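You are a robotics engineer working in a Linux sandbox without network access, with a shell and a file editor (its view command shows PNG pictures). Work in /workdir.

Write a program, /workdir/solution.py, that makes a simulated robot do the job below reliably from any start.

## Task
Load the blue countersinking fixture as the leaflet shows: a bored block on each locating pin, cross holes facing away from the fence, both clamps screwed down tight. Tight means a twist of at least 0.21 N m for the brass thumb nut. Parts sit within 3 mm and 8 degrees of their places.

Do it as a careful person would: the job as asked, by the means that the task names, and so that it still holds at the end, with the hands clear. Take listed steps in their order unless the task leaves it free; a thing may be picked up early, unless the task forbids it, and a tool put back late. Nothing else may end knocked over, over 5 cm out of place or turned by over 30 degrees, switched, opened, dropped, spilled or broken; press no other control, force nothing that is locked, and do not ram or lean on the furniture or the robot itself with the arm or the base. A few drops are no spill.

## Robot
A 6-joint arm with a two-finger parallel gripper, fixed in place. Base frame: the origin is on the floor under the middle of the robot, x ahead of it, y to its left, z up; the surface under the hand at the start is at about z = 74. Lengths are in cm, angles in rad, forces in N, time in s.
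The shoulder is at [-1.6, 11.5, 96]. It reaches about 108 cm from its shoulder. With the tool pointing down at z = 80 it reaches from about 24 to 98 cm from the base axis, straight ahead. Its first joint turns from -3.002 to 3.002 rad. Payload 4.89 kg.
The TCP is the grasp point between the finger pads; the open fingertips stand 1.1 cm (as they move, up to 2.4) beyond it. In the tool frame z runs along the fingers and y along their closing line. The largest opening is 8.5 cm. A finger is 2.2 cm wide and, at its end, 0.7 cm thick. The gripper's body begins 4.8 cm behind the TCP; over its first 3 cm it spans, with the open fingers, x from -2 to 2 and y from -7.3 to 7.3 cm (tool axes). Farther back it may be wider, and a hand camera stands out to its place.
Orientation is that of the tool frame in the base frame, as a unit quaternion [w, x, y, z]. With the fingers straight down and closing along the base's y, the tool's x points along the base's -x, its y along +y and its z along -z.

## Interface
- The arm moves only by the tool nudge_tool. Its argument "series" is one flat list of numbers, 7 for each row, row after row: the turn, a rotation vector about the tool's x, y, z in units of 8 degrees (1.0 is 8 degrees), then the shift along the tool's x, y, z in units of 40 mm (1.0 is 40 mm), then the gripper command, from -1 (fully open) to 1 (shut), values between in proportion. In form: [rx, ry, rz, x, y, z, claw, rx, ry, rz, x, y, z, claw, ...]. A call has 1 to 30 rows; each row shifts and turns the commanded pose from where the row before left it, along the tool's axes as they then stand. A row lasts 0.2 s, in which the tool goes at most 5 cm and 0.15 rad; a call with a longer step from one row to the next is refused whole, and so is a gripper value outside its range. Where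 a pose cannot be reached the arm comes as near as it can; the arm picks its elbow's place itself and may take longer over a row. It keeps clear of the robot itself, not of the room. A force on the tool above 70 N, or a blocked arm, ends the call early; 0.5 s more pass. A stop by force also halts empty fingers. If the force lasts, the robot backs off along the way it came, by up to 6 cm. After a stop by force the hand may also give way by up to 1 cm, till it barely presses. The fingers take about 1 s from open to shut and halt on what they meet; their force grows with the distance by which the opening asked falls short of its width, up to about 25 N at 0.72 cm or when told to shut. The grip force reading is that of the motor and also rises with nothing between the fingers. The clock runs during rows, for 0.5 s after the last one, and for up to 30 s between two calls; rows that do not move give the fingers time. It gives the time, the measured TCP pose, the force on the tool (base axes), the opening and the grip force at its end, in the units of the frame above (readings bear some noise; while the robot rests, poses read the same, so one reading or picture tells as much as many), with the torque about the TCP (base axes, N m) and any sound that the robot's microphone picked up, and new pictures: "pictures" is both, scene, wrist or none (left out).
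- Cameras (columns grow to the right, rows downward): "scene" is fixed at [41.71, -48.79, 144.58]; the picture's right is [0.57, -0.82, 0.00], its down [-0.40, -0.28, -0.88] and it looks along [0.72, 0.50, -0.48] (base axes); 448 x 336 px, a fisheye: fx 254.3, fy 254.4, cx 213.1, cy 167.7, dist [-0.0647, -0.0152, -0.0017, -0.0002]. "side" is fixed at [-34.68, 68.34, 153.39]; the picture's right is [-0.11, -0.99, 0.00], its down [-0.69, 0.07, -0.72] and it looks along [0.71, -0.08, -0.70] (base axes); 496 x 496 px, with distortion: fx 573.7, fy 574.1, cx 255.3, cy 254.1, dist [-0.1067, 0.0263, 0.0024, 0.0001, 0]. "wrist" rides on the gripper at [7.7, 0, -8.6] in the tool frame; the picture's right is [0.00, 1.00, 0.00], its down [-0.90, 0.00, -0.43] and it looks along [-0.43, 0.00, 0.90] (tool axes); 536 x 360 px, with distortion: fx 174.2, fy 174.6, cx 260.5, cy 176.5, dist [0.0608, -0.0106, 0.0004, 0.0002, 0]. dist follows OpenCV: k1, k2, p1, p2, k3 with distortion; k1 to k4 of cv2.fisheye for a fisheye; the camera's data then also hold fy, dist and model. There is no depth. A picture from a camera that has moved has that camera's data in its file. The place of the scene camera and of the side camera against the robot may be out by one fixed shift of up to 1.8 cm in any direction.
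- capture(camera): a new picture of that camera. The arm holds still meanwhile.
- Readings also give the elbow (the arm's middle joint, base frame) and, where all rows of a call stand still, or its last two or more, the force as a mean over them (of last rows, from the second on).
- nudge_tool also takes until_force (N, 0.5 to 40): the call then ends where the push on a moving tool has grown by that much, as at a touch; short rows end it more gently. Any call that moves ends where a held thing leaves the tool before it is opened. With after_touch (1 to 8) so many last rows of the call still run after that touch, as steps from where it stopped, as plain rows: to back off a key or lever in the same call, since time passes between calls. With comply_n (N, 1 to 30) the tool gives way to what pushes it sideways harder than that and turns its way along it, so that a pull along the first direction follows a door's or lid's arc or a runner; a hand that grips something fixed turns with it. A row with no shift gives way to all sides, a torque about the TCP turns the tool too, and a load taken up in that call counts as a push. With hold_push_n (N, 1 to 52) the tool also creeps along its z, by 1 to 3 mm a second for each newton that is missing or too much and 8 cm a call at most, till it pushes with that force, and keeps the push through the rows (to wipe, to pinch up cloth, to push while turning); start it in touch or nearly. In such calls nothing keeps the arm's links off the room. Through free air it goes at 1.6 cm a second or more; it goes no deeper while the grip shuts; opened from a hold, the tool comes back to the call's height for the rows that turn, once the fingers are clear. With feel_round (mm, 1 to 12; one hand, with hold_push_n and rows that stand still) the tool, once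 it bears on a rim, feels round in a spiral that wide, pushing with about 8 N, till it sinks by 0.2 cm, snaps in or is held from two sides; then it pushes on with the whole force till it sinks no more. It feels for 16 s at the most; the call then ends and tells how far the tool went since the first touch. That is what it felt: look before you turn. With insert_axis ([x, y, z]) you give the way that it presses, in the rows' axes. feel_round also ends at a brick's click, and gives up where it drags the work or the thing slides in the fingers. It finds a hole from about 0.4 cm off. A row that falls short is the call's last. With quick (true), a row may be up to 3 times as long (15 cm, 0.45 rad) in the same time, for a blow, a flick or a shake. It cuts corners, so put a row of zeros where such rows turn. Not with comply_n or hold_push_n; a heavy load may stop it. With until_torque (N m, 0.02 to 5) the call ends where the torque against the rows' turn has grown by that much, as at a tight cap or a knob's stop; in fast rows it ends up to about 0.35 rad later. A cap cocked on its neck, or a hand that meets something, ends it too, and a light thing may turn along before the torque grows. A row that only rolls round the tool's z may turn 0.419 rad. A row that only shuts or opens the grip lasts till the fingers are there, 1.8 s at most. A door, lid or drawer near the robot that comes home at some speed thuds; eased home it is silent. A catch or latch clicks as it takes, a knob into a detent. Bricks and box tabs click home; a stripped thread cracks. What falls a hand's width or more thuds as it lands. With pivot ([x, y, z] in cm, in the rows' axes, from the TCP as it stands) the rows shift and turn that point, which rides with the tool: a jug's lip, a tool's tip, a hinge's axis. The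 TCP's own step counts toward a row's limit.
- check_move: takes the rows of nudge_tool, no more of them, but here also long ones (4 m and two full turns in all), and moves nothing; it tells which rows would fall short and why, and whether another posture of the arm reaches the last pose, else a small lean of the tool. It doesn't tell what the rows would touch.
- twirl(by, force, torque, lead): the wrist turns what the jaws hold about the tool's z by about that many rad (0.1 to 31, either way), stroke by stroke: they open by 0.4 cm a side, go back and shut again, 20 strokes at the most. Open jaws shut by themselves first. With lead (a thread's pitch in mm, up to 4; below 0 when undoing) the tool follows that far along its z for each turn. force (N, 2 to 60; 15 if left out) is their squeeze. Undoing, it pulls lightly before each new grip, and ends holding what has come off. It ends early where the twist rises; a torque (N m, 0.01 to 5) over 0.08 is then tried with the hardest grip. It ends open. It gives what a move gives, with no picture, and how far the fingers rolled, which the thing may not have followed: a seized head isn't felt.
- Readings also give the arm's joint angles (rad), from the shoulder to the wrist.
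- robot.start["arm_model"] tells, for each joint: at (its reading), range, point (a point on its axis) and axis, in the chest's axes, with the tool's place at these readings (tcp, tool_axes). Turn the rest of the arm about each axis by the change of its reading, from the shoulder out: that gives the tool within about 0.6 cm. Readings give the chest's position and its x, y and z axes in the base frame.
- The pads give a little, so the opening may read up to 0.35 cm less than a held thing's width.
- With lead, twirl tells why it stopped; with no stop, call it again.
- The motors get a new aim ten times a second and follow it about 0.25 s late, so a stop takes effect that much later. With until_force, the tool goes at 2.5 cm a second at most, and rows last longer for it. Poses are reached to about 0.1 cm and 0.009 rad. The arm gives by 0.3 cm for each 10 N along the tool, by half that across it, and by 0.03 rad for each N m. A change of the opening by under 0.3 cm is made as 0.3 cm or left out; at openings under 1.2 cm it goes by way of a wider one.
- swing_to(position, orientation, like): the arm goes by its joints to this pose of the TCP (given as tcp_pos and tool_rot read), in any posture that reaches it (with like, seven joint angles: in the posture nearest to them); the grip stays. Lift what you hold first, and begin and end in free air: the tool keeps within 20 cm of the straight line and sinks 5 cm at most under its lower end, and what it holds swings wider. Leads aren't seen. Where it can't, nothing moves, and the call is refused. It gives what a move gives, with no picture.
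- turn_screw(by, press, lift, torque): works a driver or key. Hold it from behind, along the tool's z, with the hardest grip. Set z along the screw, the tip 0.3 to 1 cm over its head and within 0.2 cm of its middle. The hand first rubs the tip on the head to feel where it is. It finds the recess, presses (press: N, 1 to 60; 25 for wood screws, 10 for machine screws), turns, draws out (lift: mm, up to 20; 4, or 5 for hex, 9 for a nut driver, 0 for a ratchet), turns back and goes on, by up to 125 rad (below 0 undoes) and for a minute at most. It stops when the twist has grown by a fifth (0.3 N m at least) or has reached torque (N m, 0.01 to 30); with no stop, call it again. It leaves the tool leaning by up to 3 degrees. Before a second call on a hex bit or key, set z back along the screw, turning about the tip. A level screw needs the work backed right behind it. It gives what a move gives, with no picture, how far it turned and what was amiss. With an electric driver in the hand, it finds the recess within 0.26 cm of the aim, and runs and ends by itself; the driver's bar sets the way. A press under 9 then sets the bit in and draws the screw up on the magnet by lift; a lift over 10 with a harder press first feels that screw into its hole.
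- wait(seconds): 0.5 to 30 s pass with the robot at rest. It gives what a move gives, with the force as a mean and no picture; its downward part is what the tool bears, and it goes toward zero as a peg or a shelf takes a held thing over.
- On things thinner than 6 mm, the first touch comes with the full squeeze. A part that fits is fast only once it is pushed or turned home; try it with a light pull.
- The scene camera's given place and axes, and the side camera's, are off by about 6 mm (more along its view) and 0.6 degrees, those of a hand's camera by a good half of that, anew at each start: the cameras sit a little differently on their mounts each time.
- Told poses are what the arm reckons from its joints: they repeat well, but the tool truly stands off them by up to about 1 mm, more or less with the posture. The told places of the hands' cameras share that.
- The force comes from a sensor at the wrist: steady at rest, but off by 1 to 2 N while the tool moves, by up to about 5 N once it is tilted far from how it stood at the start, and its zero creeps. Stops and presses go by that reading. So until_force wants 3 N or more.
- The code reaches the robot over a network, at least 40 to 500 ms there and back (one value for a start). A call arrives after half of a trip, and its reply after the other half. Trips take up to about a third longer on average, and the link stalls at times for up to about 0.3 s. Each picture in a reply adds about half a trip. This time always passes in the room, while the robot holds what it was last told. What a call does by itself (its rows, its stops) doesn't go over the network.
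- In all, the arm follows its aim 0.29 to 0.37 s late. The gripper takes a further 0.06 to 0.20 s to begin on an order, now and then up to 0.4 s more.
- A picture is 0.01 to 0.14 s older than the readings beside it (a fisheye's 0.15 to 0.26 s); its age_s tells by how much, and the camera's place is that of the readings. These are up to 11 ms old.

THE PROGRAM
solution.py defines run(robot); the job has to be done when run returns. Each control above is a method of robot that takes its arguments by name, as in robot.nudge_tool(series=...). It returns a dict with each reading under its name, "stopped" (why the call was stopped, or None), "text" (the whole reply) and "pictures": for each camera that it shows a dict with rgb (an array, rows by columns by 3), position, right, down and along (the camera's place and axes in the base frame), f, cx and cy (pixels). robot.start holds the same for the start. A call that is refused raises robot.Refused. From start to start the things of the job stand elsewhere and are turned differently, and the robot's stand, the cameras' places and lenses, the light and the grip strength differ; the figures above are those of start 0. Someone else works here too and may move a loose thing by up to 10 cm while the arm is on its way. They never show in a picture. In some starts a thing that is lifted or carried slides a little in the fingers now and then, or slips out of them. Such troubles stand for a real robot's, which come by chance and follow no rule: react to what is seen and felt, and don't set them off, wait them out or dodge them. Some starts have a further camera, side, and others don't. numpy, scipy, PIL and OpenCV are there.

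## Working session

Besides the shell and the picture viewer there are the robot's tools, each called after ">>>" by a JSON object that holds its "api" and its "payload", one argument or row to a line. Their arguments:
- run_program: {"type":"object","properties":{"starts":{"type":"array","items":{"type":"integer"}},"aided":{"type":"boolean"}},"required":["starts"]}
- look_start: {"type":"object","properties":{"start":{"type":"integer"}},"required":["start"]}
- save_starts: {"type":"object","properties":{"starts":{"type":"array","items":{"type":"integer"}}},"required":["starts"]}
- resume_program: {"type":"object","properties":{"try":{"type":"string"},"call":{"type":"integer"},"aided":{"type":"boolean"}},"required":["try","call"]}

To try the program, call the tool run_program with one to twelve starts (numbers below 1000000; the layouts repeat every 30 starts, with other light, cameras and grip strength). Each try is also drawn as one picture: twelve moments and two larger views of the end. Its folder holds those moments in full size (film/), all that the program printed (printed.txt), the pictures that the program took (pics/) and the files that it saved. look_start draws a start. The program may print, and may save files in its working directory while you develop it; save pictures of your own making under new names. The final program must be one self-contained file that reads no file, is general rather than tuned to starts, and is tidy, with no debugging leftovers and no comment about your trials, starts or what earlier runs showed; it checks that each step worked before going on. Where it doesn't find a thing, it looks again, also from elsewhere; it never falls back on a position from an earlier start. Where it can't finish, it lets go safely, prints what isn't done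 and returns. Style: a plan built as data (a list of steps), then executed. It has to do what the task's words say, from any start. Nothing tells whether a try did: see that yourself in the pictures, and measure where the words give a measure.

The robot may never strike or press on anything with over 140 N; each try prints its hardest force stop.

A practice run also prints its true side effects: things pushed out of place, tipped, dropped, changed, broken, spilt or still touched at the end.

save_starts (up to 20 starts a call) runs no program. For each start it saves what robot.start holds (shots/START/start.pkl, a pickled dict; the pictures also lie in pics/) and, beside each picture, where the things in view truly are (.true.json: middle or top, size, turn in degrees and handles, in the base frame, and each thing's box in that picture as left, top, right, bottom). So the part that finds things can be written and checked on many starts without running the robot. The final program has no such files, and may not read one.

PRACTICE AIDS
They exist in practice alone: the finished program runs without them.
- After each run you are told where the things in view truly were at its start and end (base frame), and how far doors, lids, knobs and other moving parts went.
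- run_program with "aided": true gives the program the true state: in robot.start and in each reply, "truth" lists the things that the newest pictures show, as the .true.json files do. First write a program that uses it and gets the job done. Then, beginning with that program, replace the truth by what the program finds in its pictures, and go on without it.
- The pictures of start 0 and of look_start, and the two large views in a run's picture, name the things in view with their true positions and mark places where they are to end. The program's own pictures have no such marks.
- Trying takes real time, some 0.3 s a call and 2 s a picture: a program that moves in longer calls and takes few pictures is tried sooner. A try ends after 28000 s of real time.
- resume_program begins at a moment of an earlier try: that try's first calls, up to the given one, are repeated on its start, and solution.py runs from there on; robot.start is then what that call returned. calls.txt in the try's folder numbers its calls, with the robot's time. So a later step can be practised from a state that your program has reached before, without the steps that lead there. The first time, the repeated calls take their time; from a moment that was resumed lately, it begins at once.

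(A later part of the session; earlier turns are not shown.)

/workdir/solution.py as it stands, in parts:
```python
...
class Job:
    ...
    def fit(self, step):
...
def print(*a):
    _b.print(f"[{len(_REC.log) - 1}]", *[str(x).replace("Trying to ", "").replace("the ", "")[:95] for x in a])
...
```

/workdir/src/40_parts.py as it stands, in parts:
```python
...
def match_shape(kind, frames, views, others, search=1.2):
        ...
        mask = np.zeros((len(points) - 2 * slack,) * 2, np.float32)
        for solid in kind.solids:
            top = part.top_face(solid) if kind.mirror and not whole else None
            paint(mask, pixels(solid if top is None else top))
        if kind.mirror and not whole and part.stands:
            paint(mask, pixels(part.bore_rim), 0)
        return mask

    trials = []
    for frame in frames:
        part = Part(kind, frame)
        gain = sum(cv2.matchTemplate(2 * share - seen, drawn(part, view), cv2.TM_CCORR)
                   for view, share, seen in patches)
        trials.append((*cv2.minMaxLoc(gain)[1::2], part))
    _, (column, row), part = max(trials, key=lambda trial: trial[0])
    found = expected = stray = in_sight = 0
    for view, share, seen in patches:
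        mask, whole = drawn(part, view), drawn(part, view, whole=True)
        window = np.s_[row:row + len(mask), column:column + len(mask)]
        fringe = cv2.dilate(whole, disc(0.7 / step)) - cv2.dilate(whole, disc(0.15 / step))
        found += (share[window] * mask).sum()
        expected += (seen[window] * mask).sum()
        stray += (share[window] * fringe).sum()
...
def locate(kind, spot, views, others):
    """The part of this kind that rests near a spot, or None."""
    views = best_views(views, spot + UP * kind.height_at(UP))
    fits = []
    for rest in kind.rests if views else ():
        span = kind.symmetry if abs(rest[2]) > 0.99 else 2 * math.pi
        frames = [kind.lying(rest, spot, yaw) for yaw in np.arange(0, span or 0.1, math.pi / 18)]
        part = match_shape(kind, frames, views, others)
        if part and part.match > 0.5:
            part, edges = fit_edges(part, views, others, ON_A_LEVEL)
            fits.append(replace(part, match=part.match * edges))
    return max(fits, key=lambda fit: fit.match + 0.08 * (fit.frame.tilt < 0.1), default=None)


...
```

>>> {"api": "run_program", "payload": {
  "starts": [128,129,130,133,139,144,146,147,149,150,152,153],
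  "aided": true
}}

```text
start 128: the program ran to its end; ended at 1102 s after 339 calls; force stops 0; side effects: none; picture: runs/027_start128/film.png
truly, at the start (base frame, cm): locating pin middle [31.4, 43.3, 76.0], turned -44.0 degrees; bored steel block middle [24.8, 75.7, 75.8], turned -38.0 degrees; locating pin middle [12.4, 86.9, 76.0], turned -29.0 degrees; bored steel block middle [43.5, 76.3, 75.8], turned -156.0 degrees; locating pin middle [38.9, 73.7, 75.2], turned 149.0 degrees; bored steel block middle [15.1, 69.4, 75.8], turned 116.0 degrees; locating pin middle [43.6, 45.3, 76.0], turned -105.0 degrees; bored steel block middle [20.3, 87.5, 75.8], turned -117.0 degrees; bridge clamp middle [19.9, 56.1, 75.0], turned -151.0 degrees; thick washer middle [40.5, 41.3, 74.2], turned 85.0 degrees; bridge clamp middle [53.3, 43.4, 75.0], turned 170.0 degrees; thick washer middle [57.4, 52.1, 74.2], turned 179.0 degrees; brass thumb nut middle [33.5, 61.7, 74.8], turned -74.0 degrees; brass thumb nut middle [52.1, 63.4, 74.8], turned -133.0 degrees; locating pin stand middle [30.9, 54.9, 75.0], turned -45.0 degrees
truly, at the end (base frame, cm): locating pin middle [32.2, 71.3, 76.7], turned 44.0 degrees; bored steel block middle [42.4, 61.1, 78.8], turned -45.0 degrees; locating pin middle [37.0, 66.5, 76.7], turned 13.0 degrees; bored steel block middle [32.2, 71.3, 78.8], turned -45.0 degrees; locating pin middle [47.2, 56.3, 76.7], turned -101.0 degrees; bored steel block middle [37.0, 66.5, 78.8], turned -45.0 degrees; locating pin middle [42.4, 61.1, 76.7], turned 39.0 degrees; bored steel block middle [47.2, 56.3, 78.8], turned -45.0 degrees; bridge clamp middle [34.6, 68.9, 80.8], turned -44.0 degrees; thick washer middle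 [44.8, 58.7, 82.0], turned 98.0 degrees; bridge clamp middle [44.7, 58.7, 80.8], turned 135.0 degrees; thick washer middle [34.6, 68.9, 82.0], turned -106.0 degrees; brass thumb nut middle [44.8, 58.7, 83.1], turned 43.0 degrees; brass thumb nut middle [34.6, 68.9, 83.1], turned -22.0 degrees; locating pin stand middle [30.9, 54.9, 75.0], turned -45.0 degrees; fixture leaflet middle [57.7, 81.7, 87.3], turned -45.0 degrees
[32] fit locating pin at -3.8 cm: arm was stopped: stopped in row 12: held thing left tool; commande
[208] start thumb nut at +7.2 cm: arm was stopped: stopped in row 5: held thing left tool; commanded 
[280] The thumb nut at -7.2 cm is tightened to 0.37 N m.
[336] The thumb nut at +7.2 cm is tightened to 0.34 N m.
cpu 63

start 129: the program ran to its end; ended at 1124 s after 362 calls; force stops 0; side effects: none; picture: runs/027_start129/film.png
truly, at the start (base frame, cm): locating pin middle [54.7, 65.5, 76.0], turned 3.0 degrees; bored steel block middle [13.2, 75.9, 75.8], turned -145.0 degrees; locating pin middle [48.7, 75.2, 76.0], turned -138.0 degrees; bored steel block middle [27.2, 88.7, 75.8], turned -57.0 degrees; locating pin middle [21.0, 78.7, 76.0], turned -53.0 degrees; bored steel block middle [14.2, 85.4, 75.8], turned 114.0 degrees; locating pin middle [59.4, 70.2, 76.0], turned -11.0 degrees; bored steel block middle [33.9, 47.3, 75.8], turned -12.0 degrees; bridge clamp middle [16.4, 66.0, 75.0], turned 3.0 degrees; thick washer middle [27.9, 74.3, 74.2], turned -120.0 degrees; bridge clamp middle [42.4, 76.7, 75.0], turned -35.0 degrees; thick washer middle [51.2, 69.4, 74.2], turned -163.0 degrees; brass thumb nut middle [39.2, 62.5, 74.8], turned 33.0 degrees; brass thumb nut middle [55.8, 52.7, 74.8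], turned 124.0 degrees; steel axle middle [71.2, 19.6, 78.4], turned -45.0 degrees; steel axle middle [74.0, 16.8, 78.4], turned -45.0 degrees
truly, at the end (base frame, cm): locating pin middle [28.7, 81.9, 76.7], turned 92.0 degrees; bored steel block middle [38.9, 71.7, 78.8], turned -44.0 degrees; locating pin middle [33.5, 77.1, 76.7], turned -50.0 degrees; bored steel block middle [43.7, 66.9, 78.8], turned -45.0 degrees; locating pin middle [43.7, 66.9, 76.7], turned 139.0 degrees; bored steel block middle [33.5, 77.1, 78.8], turned -44.0 degrees; locating pin middle [38.9, 71.7, 76.7], turned -139.0 degrees; bored steel block middle [28.7, 81.9, 78.8], turned -44.0 degrees; bridge clamp middle [31.1, 79.5, 80.8], turned 136.0 degrees; thick washer middle [41.3, 69.3, 82.0], turned 178.0 degrees; bridge clamp middle [41.3, 69.2, 80.8], turned -45.0 degrees; thick washer middle [31.0, 79.4, 82.0], turned -106.0 degrees; brass thumb nut middle [41.3, 69.3, 83.1], turned 148.0 degrees; brass thumb nut middle [31.1, 79.5, 83.1], turned -111.0 degrees; locating pin stand middle [27.4, 65.5, 75.0], turned -45.0 degrees; fixture leaflet middle [45.7, 96.6, 87.3], turned -44.0 degrees
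[24] fit locating pin at -10.6 cm: locating pin is no longer where it was
[46] fit locating pin at -3.8 cm: arm was stopped: stopped in row 12: held thing left tool; commande
[305] The thumb nut at -7.2 cm is tightened to 0.45 N m.
[359] The thumb nut at +7.2 cm is tightened to 0.36 N m.
cpu 81

start 130: the program ran to its end; ended at 799 s after 275 calls; force stops 0; side effects: none; picture: runs/027_start130/film.png
truly, at the start (base frame, cm): locating pin middle [32.4, 92.5, 76.0], turned 152.0 degrees; bored steel block middle [25.4, 89.6, 75.8], turned -80.0 degrees; locating pin middle [0.0, 81.1, 76.0], turned -15.0 degrees; bored steel block middle [20.0, 83.7, 75.8], turned 156.0 degrees; locating pin middle [40.1, 79.0, 76.0], turned -163.0 degrees; bored steel block middle [17.3, 77.0, 75.8], turned 33.0 degrees; locating pin middle [48.9, 75.7, 76.0], turned -129.0 degrees; bored steel block middle [40.2, 50.0, 75.8], turned 131.0 degrees; bridge clamp middle [9.1, 72.0, 75.0], turned 48.0 degrees; thick washer middle [55.0, 59.5, 74.2], turned -176.0 degrees; bridge clamp middle [47.0, 47.7, 75.0], turned -170.0 degrees; thick washer middle [29.9, 53.0, 74.2], turned -98.0 degrees; brass thumb nut middle [46.0, 54.9, 74.8], turned 51.0 degrees; brass thumb nut middle [61.5, 63.2, 74.8], turned -151.0 degrees; locating pin stand middle [27.4, 65.5, 75.0], turned -45.0 degrees
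truly, at the end (base frame, cm): locating pin middle [43.7, 66.9, 76.7], turned -132.0 degrees; bored steel block middle [38.9, 71.6, 78.8], turned -44.0 degrees; locating pin middle [33.5, 77.1, 76.7], turned 41.0 degrees; bored steel block middle [43.7, 66.9, 78.8], turned -45.0 degrees; locating pin middle [38.9, 71.7, 76.7], turned -76.0 degrees; bored steel block middle [28.7, 81.9, 78.8], turned -45.0 degrees; locating pin middle [28.7, 81.9, 76.7], turned -43.0 degrees; bored steel block middle [33.5, 77.1, 78.8], turned -46.0 degrees; bridge clamp middle [41.3, 69.3, 80.8], turned -45.0 degrees; thick washer middle [31.0, 79.5, 82.0], turned -117.0 degrees; bridge clamp middle [31.0, 79.5, 80.8], turned 135.0 degrees; thick washer middle [41.3, 69.3, 82.0], turned -157.0 degrees; brass thumb nut middle [31.1, 79.5, 83.1], turned 177.0 degrees; brass thumb nut middle [41.3, 69.3, 83.1], turned -43.0 degrees; locating pin stand middle [27.4, 65.5, 75.0], turned -45.0 degrees; fixture leaflet middle [58.8, 87.0, 87.3], turned -46.0 degrees
[217] The thumb nut at -7.2 cm is tightened to 0.34 N m.
[272] The thumb nut at +7.2 cm is tightened to 0.36 N m.
cpu 25

start 133: the program ran to its end; ended at 862 s after 295 calls; force stops 0; side effects: none; picture: runs/027_start133/film.png
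truly, at the start (base frame, cm): locating pin middle [7.3, 88.8, 76.0], turned 144.0 degrees; bored steel block middle [29.0, 47.2, 75.8], turned -43.0 degrees; locating pin middle [41.3, 50.2, 76.0], turned -38.0 degrees; bored steel block middle [13.2, 85.2, 75.8], turned -105.0 degrees; locating pin middle [33.5, 84.0, 76.0], turned 166.0 degrees; bored steel block middle [36.0, 77.9, 75.8], turned 42.0 degrees; locating pin middle [49.7, 67.1, 76.0], turned 178.0 degrees; bored steel block middle [20.1, 76.9, 75.8], turned 68.0 degrees; bridge clamp middle [48.7, 45.9, 75.0], turned 113.0 degrees; thick washer middle [55.0, 54.8, 74.2], turned -56.0 degrees; bridge clamp middle [39.9, 43.0, 75.0], turned 172.0 degrees; thick washer middle [39.6, 35.0, 74.2], turned 114.0 degrees; brass thumb nut middle [39.6, 55.1, 74.8], turned -35.0 degrees; brass thumb nut middle [46.0, 71.9, 74.8], turned -137.0 degrees; locating pin stand middle [27.4, 58.5, 75.0], turned -45.0 degrees
truly, at the end (base frame, cm): locating pin middle [38.9, 64.6, 76.7], turned 158.0 degrees; bored steel block middle [33.5, 70.0, 78.8], turned -44.0 degrees; locating pin middle [43.7, 59.8, 76.7], turned -33.0 degrees; bored steel block middle [28.7, 74.8, 78.8], turned -45.0 degrees; locating pin middle [33.5, 70.0, 76.7], turned -150.0 degrees; bored steel block middle [43.7, 59.8, 78.8], turned -45.0 degrees; locating pin middle [28.7, 74.8, 76.7], turned -93.0 degrees; bored steel block middle [38.9, 64.6, 78.8], turned -45.0 degrees; bridge clamp middle [31.1, 72.4, 80.8], turned 135.0 degrees; thick washer middle [41.3, 62.2, 82.0], turned 2.0 degrees; bridge clamp middle [41.4, 62.2, 80.8], turned 136.0 degrees; thick washer middle [31.0, 72.4, 82.0], turned 80.0 degrees; brass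 thumb nut middle [41.3, 62.2, 83.1], turned 68.0 degrees; brass thumb nut middle [31.1, 72.4, 83.1], turned -32.0 degrees; locating pin stand middle [27.4, 58.5, 75.0], turned -45.0 degrees; fixture leaflet middle [54.1, 85.3, 87.3], turned -45.0 degrees
[31] fit locating pin at -3.8 cm: locating pin was not gripped
[241] The thumb nut at -7.2 cm is tightened to 0.34 N m.
[292] The thumb nut at +7.2 cm is tightened to 0.34 N m.
cpu 44

start 139: the program ran to its end; ended at 936 s after 319 calls; force stops 0; side effects: none; picture: runs/027_start139/film.png
truly, at the start (base frame, cm): locating pin middle [14.3, 54.0, 76.0], turned -5.0 degrees; bored steel block middle [7.5, 71.7, 75.8], turned -43.0 degrees; locating pin middle [22.5, 68.8, 75.2], turned -52.0 degrees; bored steel block middle [32.5, 75.3, 75.8], turned -162.0 degrees; locating pin middle [45.1, 44.9, 76.0], turned -75.0 degrees; bored steel block middle [21.7, 80.1, 75.8], turned -104.0 degrees; locating pin middle [47.9, 61.4, 76.0], turned -171.0 degrees; bored steel block middle [35.7, 39.9, 75.8], turned 52.0 degrees; bridge clamp middle [68.6, 56.1, 75.0], turned -178.0 degrees; thick washer middle [47.8, 34.0, 74.2], turned -51.0 degrees; bridge clamp middle [56.5, 51.1, 75.0], turned -26.0 degrees; thick washer middle [25.0, 45.0, 74.2], turned -19.0 degrees; brass thumb nut middle [41.4, 33.2, 74.8], turned -162.0 degrees; brass thumb nut middle [53.6, 37.9, 74.8], turned -49.0 degrees; steel axle middle [71.2, 5.4, 78.4], turned -45.0 degrees; flanged bush middle [76.2, 12.5, 76.3], turned -45.0 degrees
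truly, at the end (base frame, cm): locating pin middle [33.5, 62.9, 76.7], turned 59.0 degrees; bored steel block middle [38.8, 57.5, 78.8], turned -45.0 degrees; locating pin middle [43.7, 52.7, 76.7], turned 3.0 degrees; bored steel block middle [43.6, 52.7, 78.8], turned -45.0 degrees; locating pin middle [38.9, 57.6, 76.7], turned 32.0 degrees; bored steel block middle [28.7, 67.8, 78.8], turned -44.0 degrees; locating pin middle [28.7, 67.8, 76.7], turned -80.0 degrees; bored steel block middle [33.5, 63.0, 78.8], turned -44.0 degrees; bridge clamp middle [41.2, 55.2, 80.8], turned 135.0 degrees; thick washer middle [41.2, 55.2, 82.0], turned -35.0 degrees; bridge clamp middle [31.1, 65.4, 80.8], turned -44.0 degrees; thick washer middle [31.1, 65.4, 82.0], turned 40.0 degrees; brass thumb nut middle [41.3, 55.2, 83.1], turned -45.0 degrees; brass thumb nut middle [31.1, 65.3, 83.1], turned 73.0 degrees; locating pin stand middle [20.3, 59.8, 75.0], turned -58.0 degrees; fixture leaflet middle [48.5, 80.9, 87.3], turned -44.0 degrees
[261] The thumb nut at -7.2 cm is tightened to 0.41 N m.
[316] The thumb nut at +7.2 cm is tightened to 0.39 N m.
cpu 46

start 144: the program ran to its end; ended at 827 s after 293 calls; force stops 0; side effects: none; picture: runs/027_start144/film.png
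truly, at the start (base frame, cm): locating pin middle [56.2, 62.8, 76.0], turned 21.0 degrees; bored steel block middle [19.0, 70.0, 75.8], turned 132.0 degrees; locating pin middle [51.9, 63.7, 75.2], turned -48.0 degrees; bored steel block middle [9.1, 79.4, 75.8], turned 79.0 degrees; locating pin middle [37.1, 40.8, 76.0], turned 33.0 degrees; bored steel block middle [8.3, 69.1, 75.8], turned -121.0 degrees; locating pin middle [38.8, 78.1, 76.0], turned 46.0 degrees; bored steel block middle [27.7, 78.5, 75.8], turned 57.0 degrees; bridge clamp middle [62.1, 51.0, 75.0], turned -51.0 degrees; thick washer middle [47.8, 70.9, 74.2], turned 96.0 degrees; bridge clamp middle [51.5, 47.6, 75.0], turned 12.0 degrees; thick washer middle [34.7, 35.4, 74.2], turned -111.0 degrees; brass thumb nut middle [42.0, 36.4, 74.8], turned 151.0 degrees; brass thumb nut middle [47.5, 43.2, 74.8], turned 33.0 degrees; steel axle middle [74.7, 9.0, 78.4], turned -45.0 degrees
truly, at the end (base frame, cm): locating pin middle [37.1, 66.5, 76.7], turned 111.0 degrees; bored steel block middle [42.4, 61.1, 78.8], turned -44.0 degrees; locating pin middle [47.3, 56.3, 76.7], turned 34.0 degrees; bored steel block middle [32.2, 71.3, 78.8], turned -45.0 degrees; locating pin middle [42.4, 61.1, 76.7], turned 135.0 degrees; bored steel block middle [37.1, 66.5, 78.8], turned -45.0 degrees; locating pin middle [32.2, 71.3, 76.7], turned 123.0 degrees; bored steel block middle [47.3, 56.3, 78.8], turned -45.0 degrees; bridge clamp middle [34.7, 68.8, 80.8], turned -45.0 degrees; thick washer middle [44.8, 58.7, 82.0], turned 99.0 degrees; bridge clamp middle [44.9, 58.6, 80.8], turned -44.0 degrees; thick washer middle [34.7, 68.8, 82.0], turned -36.0 degrees; brass thumb nut middle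 [34.6, 68.9, 83.1], turned -76.0 degrees; brass thumb nut middle [44.8, 58.7, 83.1], turned 154.0 degrees; locating pin stand middle [30.9, 54.9, 75.0], turned -45.0 degrees; fixture leaflet middle [57.7, 81.7, 87.3], turned -45.0 degrees
[231] The thumb nut at -7.2 cm is tightened to 0.39 N m.
[290] The thumb nut at +7.2 cm is tightened to 0.34 N m.
cpu 36

start 146: the program ran to its end; ended at 1075 s after 354 calls; force stops 0; side effects: none; picture: runs/027_start146/film.png
truly, at the start (base frame, cm): locating pin middle [43.3, 89.3, 76.0], turned -30.0 degrees; bored steel block middle [18.1, 92.5, 75.8], turned -110.0 degrees; locating pin middle [31.2, 74.4, 75.2], turned 129.0 degrees; bored steel block middle [28.2, 87.7, 75.8], turned -141.0 degrees; locating pin middle [38.0, 90.6, 76.0], turned -12.0 degrees; bored steel block middle [23.2, 67.5, 75.8], turned -126.0 degrees; locating pin middle [16.6, 72.6, 76.0], turned 105.0 degrees; bored steel block middle [32.0, 56.1, 75.8], turned -130.0 degrees; bridge clamp middle [51.9, 78.9, 75.0], turned -90.0 degrees; thick washer middle [36.8, 50.5, 74.2], turned 142.0 degrees; bridge clamp middle [53.4, 46.7, 75.0], turned -31.0 degrees; thick washer middle [51.5, 59.8, 74.2], turned -92.0 degrees; brass thumb nut middle [68.8, 62.3, 74.8], turned 75.0 degrees; brass thumb nut middle [56.8, 65.8, 74.8], turned -63.0 degrees; locating pin stand middle [34.4, 65.5, 75.0], turned -45.0 degrees
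truly, at the end (base frame, cm): locating pin middle [46.0, 71.7, 76.7], turned -78.0 degrees; bored steel block middle [50.8, 66.9, 78.8], turned -45.0 degrees; locating pin middle [50.8, 66.9, 76.7], turned 55.0 degrees; bored steel block middle [46.0, 71.7, 78.8], turned -45.0 degrees; locating pin middle [40.6, 77.1, 76.7], turned 62.0 degrees; bored steel block middle [40.6, 77.1, 78.8], turned -45.0 degrees; locating pin middle [35.8, 81.9, 76.7], turned 165.0 degrees; bored steel block middle [35.9, 81.9, 78.8], turned -45.0 degrees; bridge clamp middle [48.4, 69.3, 80.8], turned -45.0 degrees; thick washer middle [38.2, 79.4, 82.0], turned -164.0 degrees; bridge clamp middle [38.2, 79.5, 80.8], turned -45.0 degrees; thick washer middle [48.4, 69.3, 82.0], turned 160.0 degrees; brass thumb nut middle [38.2, 79.5, 83.1], turned -153.0 degrees; brass thumb nut middle [48.4, 69.3, 83.1], turned -92.0 degrees; locating pin stand middle [34.4, 65.5, 75.0], turned -45.0 degrees; fixture leaflet middle [61.2, 92.3, 87.3], turned -45.0 degrees
[108] fit bored block at -3.8 cm: arm was stopped: stopped in row 5: held thing left tool; commanded 
[176] fit washer at -7.2 cm: arm was stopped: stopped in row 7: held thing left tool; commanded pose 
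[300] The thumb nut at -7.2 cm is tightened to 0.34 N m.
[351] The thumb nut at +7.2 cm is tightened to 0.35 N m.
cpu 65

start 147: the program ran to its end; ended at 1113 s after 365 calls; force stops 0; side effects: none; picture: runs/027_start147/film.png
truly, at the start (base frame, cm): locating pin middle [49.5, 52.5, 75.2], turned -139.0 degrees; bored steel block middle [24.1, 87.7, 75.8], turned -79.0 degrees; locating pin middle [36.6, 82.5, 76.0], turned -114.0 degrees; bored steel block middle [13.6, 69.7, 75.8], turned -135.0 degrees; locating pin middle [50.0, 49.3, 76.0], turned -179.0 degrees; bored steel block middle [10.1, 75.9, 75.8], turned -63.0 degrees; locating pin middle [6.3, 69.1, 76.0], turned -76.0 degrees; bored steel block middle [41.5, 74.2, 75.8], turned 150.0 degrees; bridge clamp middle [57.3, 55.3, 75.0], turned -102.0 degrees; thick washer middle [51.7, 43.3, 74.2], turned 75.0 degrees; bridge clamp middle [43.7, 45.3, 75.0], turned 173.0 degrees; thick washer middle [25.5, 51.1, 74.2], turned 125.0 degrees; brass thumb nut middle [48.6, 68.9, 74.8], turned 82.0 degrees; brass thumb nut middle [39.1, 55.7, 74.8], turned -130.0 degrees; locating pin stand middle [27.4, 58.5, 75.0], turned -45.0 degrees
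truly, at the end (base frame, cm): locating pin middle [43.7, 59.8, 76.7], turned 27.0 degrees; bored steel block middle [33.5, 70.1, 78.8], turned -45.0 degrees; locating pin middle [28.7, 74.8, 76.7], turned -38.0 degrees; bored steel block middle [43.7, 59.8, 78.8], turned -46.0 degrees; locating pin middle [33.5, 70.0, 76.7], turned -79.0 degrees; bored steel block middle [38.9, 64.6, 78.8], turned -44.0 degrees; locating pin middle [38.9, 64.6, 76.7], turned 10.0 degrees; bored steel block middle [28.7, 74.8, 78.8], turned -45.0 degrees; bridge clamp middle [31.1, 72.5, 80.8], turned -44.0 degrees; thick washer middle [31.1, 72.5, 82.0], turned 106.0 degrees; bridge clamp middle [41.2, 62.3, 80.8], turned 136.0 degrees; thick washer middle [41.3, 62.3, 82.0], turned 153.0 degrees; brass thumb nut middle [41.3, 62.2, 83.1], turned 173.0 degrees; brass thumb nut middle [31.1, 72.4, 83.1], turned -16.0 degrees; locating pin stand middle [27.4, 58.5, 75.0], turned -45.0 degrees; fixture leaflet middle [51.5, 86.8, 87.3], turned -47.0 degrees
[164] start thumb nut at -7.2 cm: arm was stopped: stopped in row 6: held thing left tool; commanded 
[308] The thumb nut at -7.2 cm is tightened to 0.43 N m.
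[362] The thumb nut at +7.2 cm is tightened to 0.36 N m.
cpu 56

start 149: the program ran to its end; ended at 851 s after 306 calls; force stops 0; side effects: none; picture: runs/027_start149/film.png
truly, at the start (base frame, cm): locating pin middle [34.4, 87.1, 76.0], turned -121.0 degrees; bored steel block middle [2.3, 82.6, 75.8], turned 124.0 degrees; locating pin middle [24.9, 89.8, 76.0], turned -175.0 degrees; bored steel block middle [10.8, 92.4, 75.8], turned -134.0 degrees; locating pin middle [16.1, 76.1, 76.0], turned -168.0 degrees; bored steel block middle [-8.9, 91.7, 75.8], turned 139.0 degrees; locating pin middle [24.8, 70.3, 75.2], turned -50.0 degrees; bored steel block middle [8.0, 69.1, 75.8], turned -43.0 degrees; bridge clamp middle [25.5, 48.1, 75.0], turned 146.0 degrees; thick washer middle [37.6, 55.7, 74.2], turned -106.0 degrees; bridge clamp middle [35.3, 49.3, 75.0], turned 152.0 degrees; thick washer middle [29.6, 56.8, 74.2], turned -2.0 degrees; brass thumb nut middle [28.3, 84.4, 74.8], turned -4.0 degrees; brass thumb nut middle [12.9, 61.3, 74.8], turned 45.0 degrees; steel axle middle [60.6, 23.1, 78.4], turned -45.0 degrees; steel axle middle [63.4, 20.3, 78.4], turned -45.0 degrees
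truly, at the end (base frame, cm): locating pin middle [22.9, 80.6, 76.7], turned -47.0 degrees; bored steel block middle [22.9, 80.7, 78.8], turned -44.0 degrees; locating pin middle [28.3, 75.2, 76.7], turned -118.0 degrees; bored steel block middle [33.1, 70.5, 78.8], turned -44.0 degrees; locating pin middle [18.1, 85.4, 76.7], turned -110.0 degrees; bored steel block middle [28.3, 75.2, 78.8], turned -45.0 degrees; locating pin middle [33.1, 70.5, 76.7], turned 28.0 degrees; bored steel block middle [18.1, 85.4, 78.8], turned -44.0 degrees; bridge clamp middle [20.5, 83.0, 80.8], turned 136.0 degrees; thick washer middle [20.5, 83.0, 82.0], turned -49.0 degrees; bridge clamp middle [30.6, 72.8, 80.8], turned 135.0 degrees; thick washer middle [30.6, 72.8, 82.0], turned -77.0 degrees; brass thumb nut middle [30.7, 72.8, 83.1], turned 112.0 degrees; brass thumb nut middle [20.5, 83.0, 83.1], turned 131.0 degrees; locating pin stand middle [16.7, 69.1, 75.0], turned -45.0 degrees; fixture leaflet middle [44.5, 95.3, 87.3], turned -45.0 degrees
[245] The thumb nut at -7.2 cm is tightened to 0.40 N m.
[303] The thumb nut at +7.2 cm is tightened to 0.34 N m.
cpu 37

start 150: the program ran to its end; ended at 981 s after 327 calls; force stops 0; side effects: none; picture: runs/027_start150/film.png
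truly, at the start (base frame, cm): locating pin middle [55.9, 51.2, 76.0], turned -109.0 degrees; bored steel block middle [24.0, 88.9, 75.8], turned 87.0 degrees; locating pin middle [23.3, 73.3, 76.0], turned -13.0 degrees; bored steel block middle [17.2, 63.7, 75.8], turned -22.0 degrees; locating pin middle [43.7, 72.7, 75.2], turned -41.0 degrees; bored steel block middle [23.7, 52.0, 75.8], turned 51.0 degrees; locating pin middle [10.8, 77.8, 76.0], turned 125.0 degrees; bored steel block middle [32.7, 81.7, 75.8], turned -160.0 degrees; bridge clamp middle [75.6, 54.1, 75.0], turned -108.0 degrees; thick washer middle [63.5, 55.7, 74.2], turned 41.0 degrees; bridge clamp middle [40.6, 33.1, 75.0], turned 41.0 degrees; thick washer middle [28.8, 43.1, 74.2], turned -170.0 degrees; brass thumb nut middle [56.5, 62.1, 74.8], turned 36.0 degrees; brass thumb nut middle [51.8, 37.3, 74.8], turned -20.0 degrees; steel axle middle [74.7, 9.0, 78.4], turned -45.0 degrees; steel axle middle [77.6, 6.2, 78.4], turned -45.0 degrees
truly, at the end (base frame, cm): locating pin middle [37.1, 66.5, 76.7], turned -8.0 degrees; bored steel block middle [47.2, 56.4, 78.8], turned -45.0 degrees; locating pin middle [42.4, 61.1, 76.7], turned 62.0 degrees; bored steel block middle [32.2, 71.3, 78.8], turned -45.0 degrees; locating pin middle [47.2, 56.3, 76.7], turned 79.0 degrees; bored steel block middle [37.0, 66.5, 78.8], turned -45.0 degrees; locating pin middle [32.2, 71.3, 76.7], turned -177.0 degrees; bored steel block middle [42.4, 61.1, 78.8], turned -45.0 degrees; bridge clamp middle [44.9, 58.8, 80.8], turned -45.0 degrees; thick washer middle [44.8, 58.7, 82.0], turned -3.0 degrees; bridge clamp middle [34.6, 69.0, 80.8], turned 135.0 degrees; thick washer middle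 [34.6, 68.9, 82.0], turned 142.0 degrees; brass thumb nut middle [34.6, 68.9, 83.1], turned 151.0 degrees; brass thumb nut middle [44.8, 58.7, 83.1], turned 90.0 degrees; locating pin stand middle [30.9, 54.9, 75.0], turned -45.0 degrees; fixture leaflet middle [56.8, 83.2, 87.3], turned -45.0 degrees
[79] fit bored block at -10.6 cm: bored block is no longer where it was
[263] The thumb nut at -7.2 cm is tightened to 0.35 N m.
[324] The thumb nut at +7.2 cm is tightened to 0.34 N m.
cpu 45

start 152: the program ran to its end; ended at 895 s after 314 calls; force stops 0; side effects: none; picture: runs/027_start152/film.png
truly, at the start (base frame, cm): locating pin middle [42.8, 77.1, 76.0], turned -116.0 degrees; bored steel block middle [11.6, 66.8, 75.8], turned -11.0 degrees; locating pin middle [31.8, 94.8, 76.0], turned 115.0 degrees; bored steel block middle [2.5, 90.7, 75.8], turned -95.0 degrees; locating pin middle [11.2, 84.0, 76.0], turned -66.0 degrees; bored steel block middle [22.9, 97.7, 75.8], turned -27.0 degrees; locating pin middle [40.7, 58.5, 76.0], turned 111.0 degrees; bored steel block middle [23.4, 58.4, 75.8], turned -132.0 degrees; bridge clamp middle [2.5, 80.4, 75.0], turned 14.0 degrees; thick washer middle [38.0, 66.0, 74.2], turned -170.0 degrees; bridge clamp middle [32.3, 69.2, 75.0], turned -69.0 degrees; thick washer middle [34.8, 52.5, 74.2], turned -43.0 degrees; brass thumb nut middle [15.9, 61.9, 74.8], turned -111.0 degrees; brass thumb nut middle [46.0, 69.8, 74.8], turned -96.0 degrees; locating pin stand middle [20.3, 72.6, 75.0], turned -45.0 degrees
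truly, at the end (base frame, cm): locating pin middle [31.8, 78.8, 76.7], turned -41.0 degrees; bored steel block middle [26.5, 84.2, 78.8], turned -45.0 degrees; locating pin middle [36.7, 74.0, 76.7], turned -125.0 degrees; bored steel block middle [21.6, 89.0, 78.8], turned -45.0 degrees; locating pin middle [21.6, 89.0, 76.7], turned -9.0 degrees; bored steel block middle [36.7, 74.0, 78.8], turned -45.0 degrees; locating pin middle [26.5, 84.2, 76.7], turned -162.0 degrees; bored steel block middle [31.9, 78.8, 78.8], turned -45.0 degrees; bridge clamp middle [24.1, 86.6, 80.8], turned -45.0 degrees; thick washer middle [34.3, 76.4, 82.0], turned 89.0 degrees; bridge clamp middle [34.3, 76.3, 80.8], turned -45.0 degrees; thick washer middle [24.1, 86.6, 82.0], turned 16.0 degrees; brass thumb nut middle [24.0, 86.5, 83.1], turned -25.0 degrees; brass thumb nut middle [34.2, 76.4, 83.1], turned 35.0 degrees; locating pin stand middle [20.3, 72.6, 75.0], turned -45.0 degrees; fixture leaflet middle [52.1, 95.4, 87.3], turned -45.0 degrees
[93] fit bored block at +10.6 cm: arm was stopped: stopped in row 5: held thing left tool; commanded
[257] The thumb nut at -7.2 cm is tightened to 0.35 N m.
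[311] The thumb nut at +7.2 cm is tightened to 0.37 N m.
cpu 47

start 153: the program ran to its end; ended at 1033 s after 351 calls; force stops 0; side effects: none; picture: runs/027_start153/film.png
truly, at the start (base frame, cm): locating pin middle [31.9, 58.6, 76.0], turned 92.0 degrees; bored steel block middle [28.8, 97.9, 75.8], turned 66.0 degrees; locating pin middle [8.6, 82.2, 76.0], turned 28.0 degrees; bored steel block middle [18.7, 83.1, 75.8], turned 44.0 degrees; locating pin middle [34.7, 90.6, 75.2], turned -143.0 degrees; bored steel block middle [13.4, 90.8, 75.8], turned 21.0 degrees; locating pin middle [54.4, 52.9, 76.0], turned 98.0 degrees; bored steel block middle [13.2, 75.4, 75.8], turned 35.0 degrees; bridge clamp middle [24.1, 73.8, 75.0], turned -158.0 degrees; thick washer middle [49.9, 78.8, 74.2], turned 129.0 degrees; bridge clamp middle [35.6, 51.8, 75.0], turned -124.0 degrees; thick washer middle [48.6, 49.7, 74.2], turned 38.0 degrees; brass thumb nut middle [53.9, 59.6, 74.8], turned 151.0 degrees; brass thumb nut middle [56.0, 69.4, 74.8], turned 64.0 degrees; steel axle middle [78.3, 19.6, 78.4], turned -45.0 degrees; steel axle middle [81.1, 16.8, 78.4], turned -45.0 degrees
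truly, at the end (base frame, cm): locating pin middle [46.0, 71.7, 76.7], turned 178.0 degrees; bored steel block middle [50.8, 66.8, 78.8], turned -44.0 degrees; locating pin middle [35.8, 81.9, 76.7], turned 85.0 degrees; bored steel block middle [35.8, 81.9, 78.8], turned -45.0 degrees; locating pin middle [50.8, 66.9, 76.7], turned 34.0 degrees; bored steel block middle [40.6, 77.1, 78.8], turned -45.0 degrees; locating pin middle [40.6, 77.1, 76.7], turned -158.0 degrees; bored steel block middle [46.0, 71.7, 78.8], turned -45.0 degrees; bridge clamp middle [48.3, 69.3, 80.8], turned 135.0 degrees; thick washer middle [48.3, 69.3, 82.0], turned 67.0 degrees; bridge clamp middle [38.3, 79.5, 80.8], turned -45.0 degrees; thick washer middle [38.2, 79.5, 82.0], turned 111.0 degrees; brass thumb nut middle [38.2, 79.5, 83.1], turned -151.0 degrees; brass thumb nut middle [48.4, 69.3, 83.1], turned 107.0 degrees; locating pin stand middle [34.4, 65.5, 75.0], turned -45.0 degrees; fixture leaflet middle [65.6, 88.0, 87.3], turned -42.0 degrees
[68] fit locating pin at +10.6 cm: arm was stopped: stopped in row 6: held thing left tool; commande
[203] start thumb nut at +7.2 cm: arm was stopped: stopped in row 7: held thing left tool; commanded 
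[292] The thumb nut at -7.2 cm is tightened to 0.35 N m.
[348] The thumb nut at +7.2 cm is tightened to 0.42 N m.
cpu 66
```

```bash
cd /workdir; sed -i 's/\btrial\b/unknowns/g' src/30_camera.py; python3 - <<'EOF'
p='src/40_parts.py'
s=open(p).read()
s=s.replace('trials = []','fits = []').replace('trials.append','fits.append').replace('max(trials, key=lambda trial: trial[0])','max(fits, key=lambda fit: fit[0])')
open(p,'w').write(s)
p='src/30_camera.py'
s=open(p).read()
s=s.replace('''            priors = np.r_[0.2 * unknowns[:3], 15 * unknowns[3:6], 20 * (unknowns[8] - bench) if bench else 0]
''','''            priors = np.r_[0.2 * unknowns[:3], 15 * unknowns[3:6],
                           20 * (unknowns[8] - bench) if bench else 0]
''')
open(p,'w').write(s)
EOF
sh build.sh; cat src/*.py > solution.py; python3 -c "import solution; print(len(solution.PLAN))"; grep -n -i -E "pickle|open\(|truth|debug|TODO|practice|trial|print\(" solution.py; awk 'length>110' solution.py | wc -l; md5sum solution.py; cp solution.py tmp/final_b.py; sed -n '/def misses/,/return values/p' solution.py
```

```text
1658 tmp/lib.py
17
1587:        print(f"The thumb nut at {step.x:+.1f} cm is tightened to {twist:.2f} N m.")
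1645:                print(f"Trying to {step}: {trouble}")
1656:        print(f"Stopped: {trouble}. Not done: {'; '.join(map(str, steps))}.")
0
cc90ccbf8dd62a910c0b782c766be65f  solution.py
        def misses(unknowns):
            frame = Frame.level(unknowns[6:9], unknowns[9])
            for view in views:
                view.set_mount(unknowns[:6])
            pixels = [view.project(frame.at(x, 0, PLATE_TOP)) - pixel for view, x, pixel in sightings]
            priors = np.r_[0.2 * unknowns[:3], 15 * unknowns[3:6],
                           20 * (unknowns[8] - bench) if bench else 0]
            return np.concatenate([*pixels, priors])

        values = least_squares(misses, values, loss="cauchy", f_scale=0.4).x
        fixture = Frame.level(values[6:9], values[9])
    return values[:6], fixture
```

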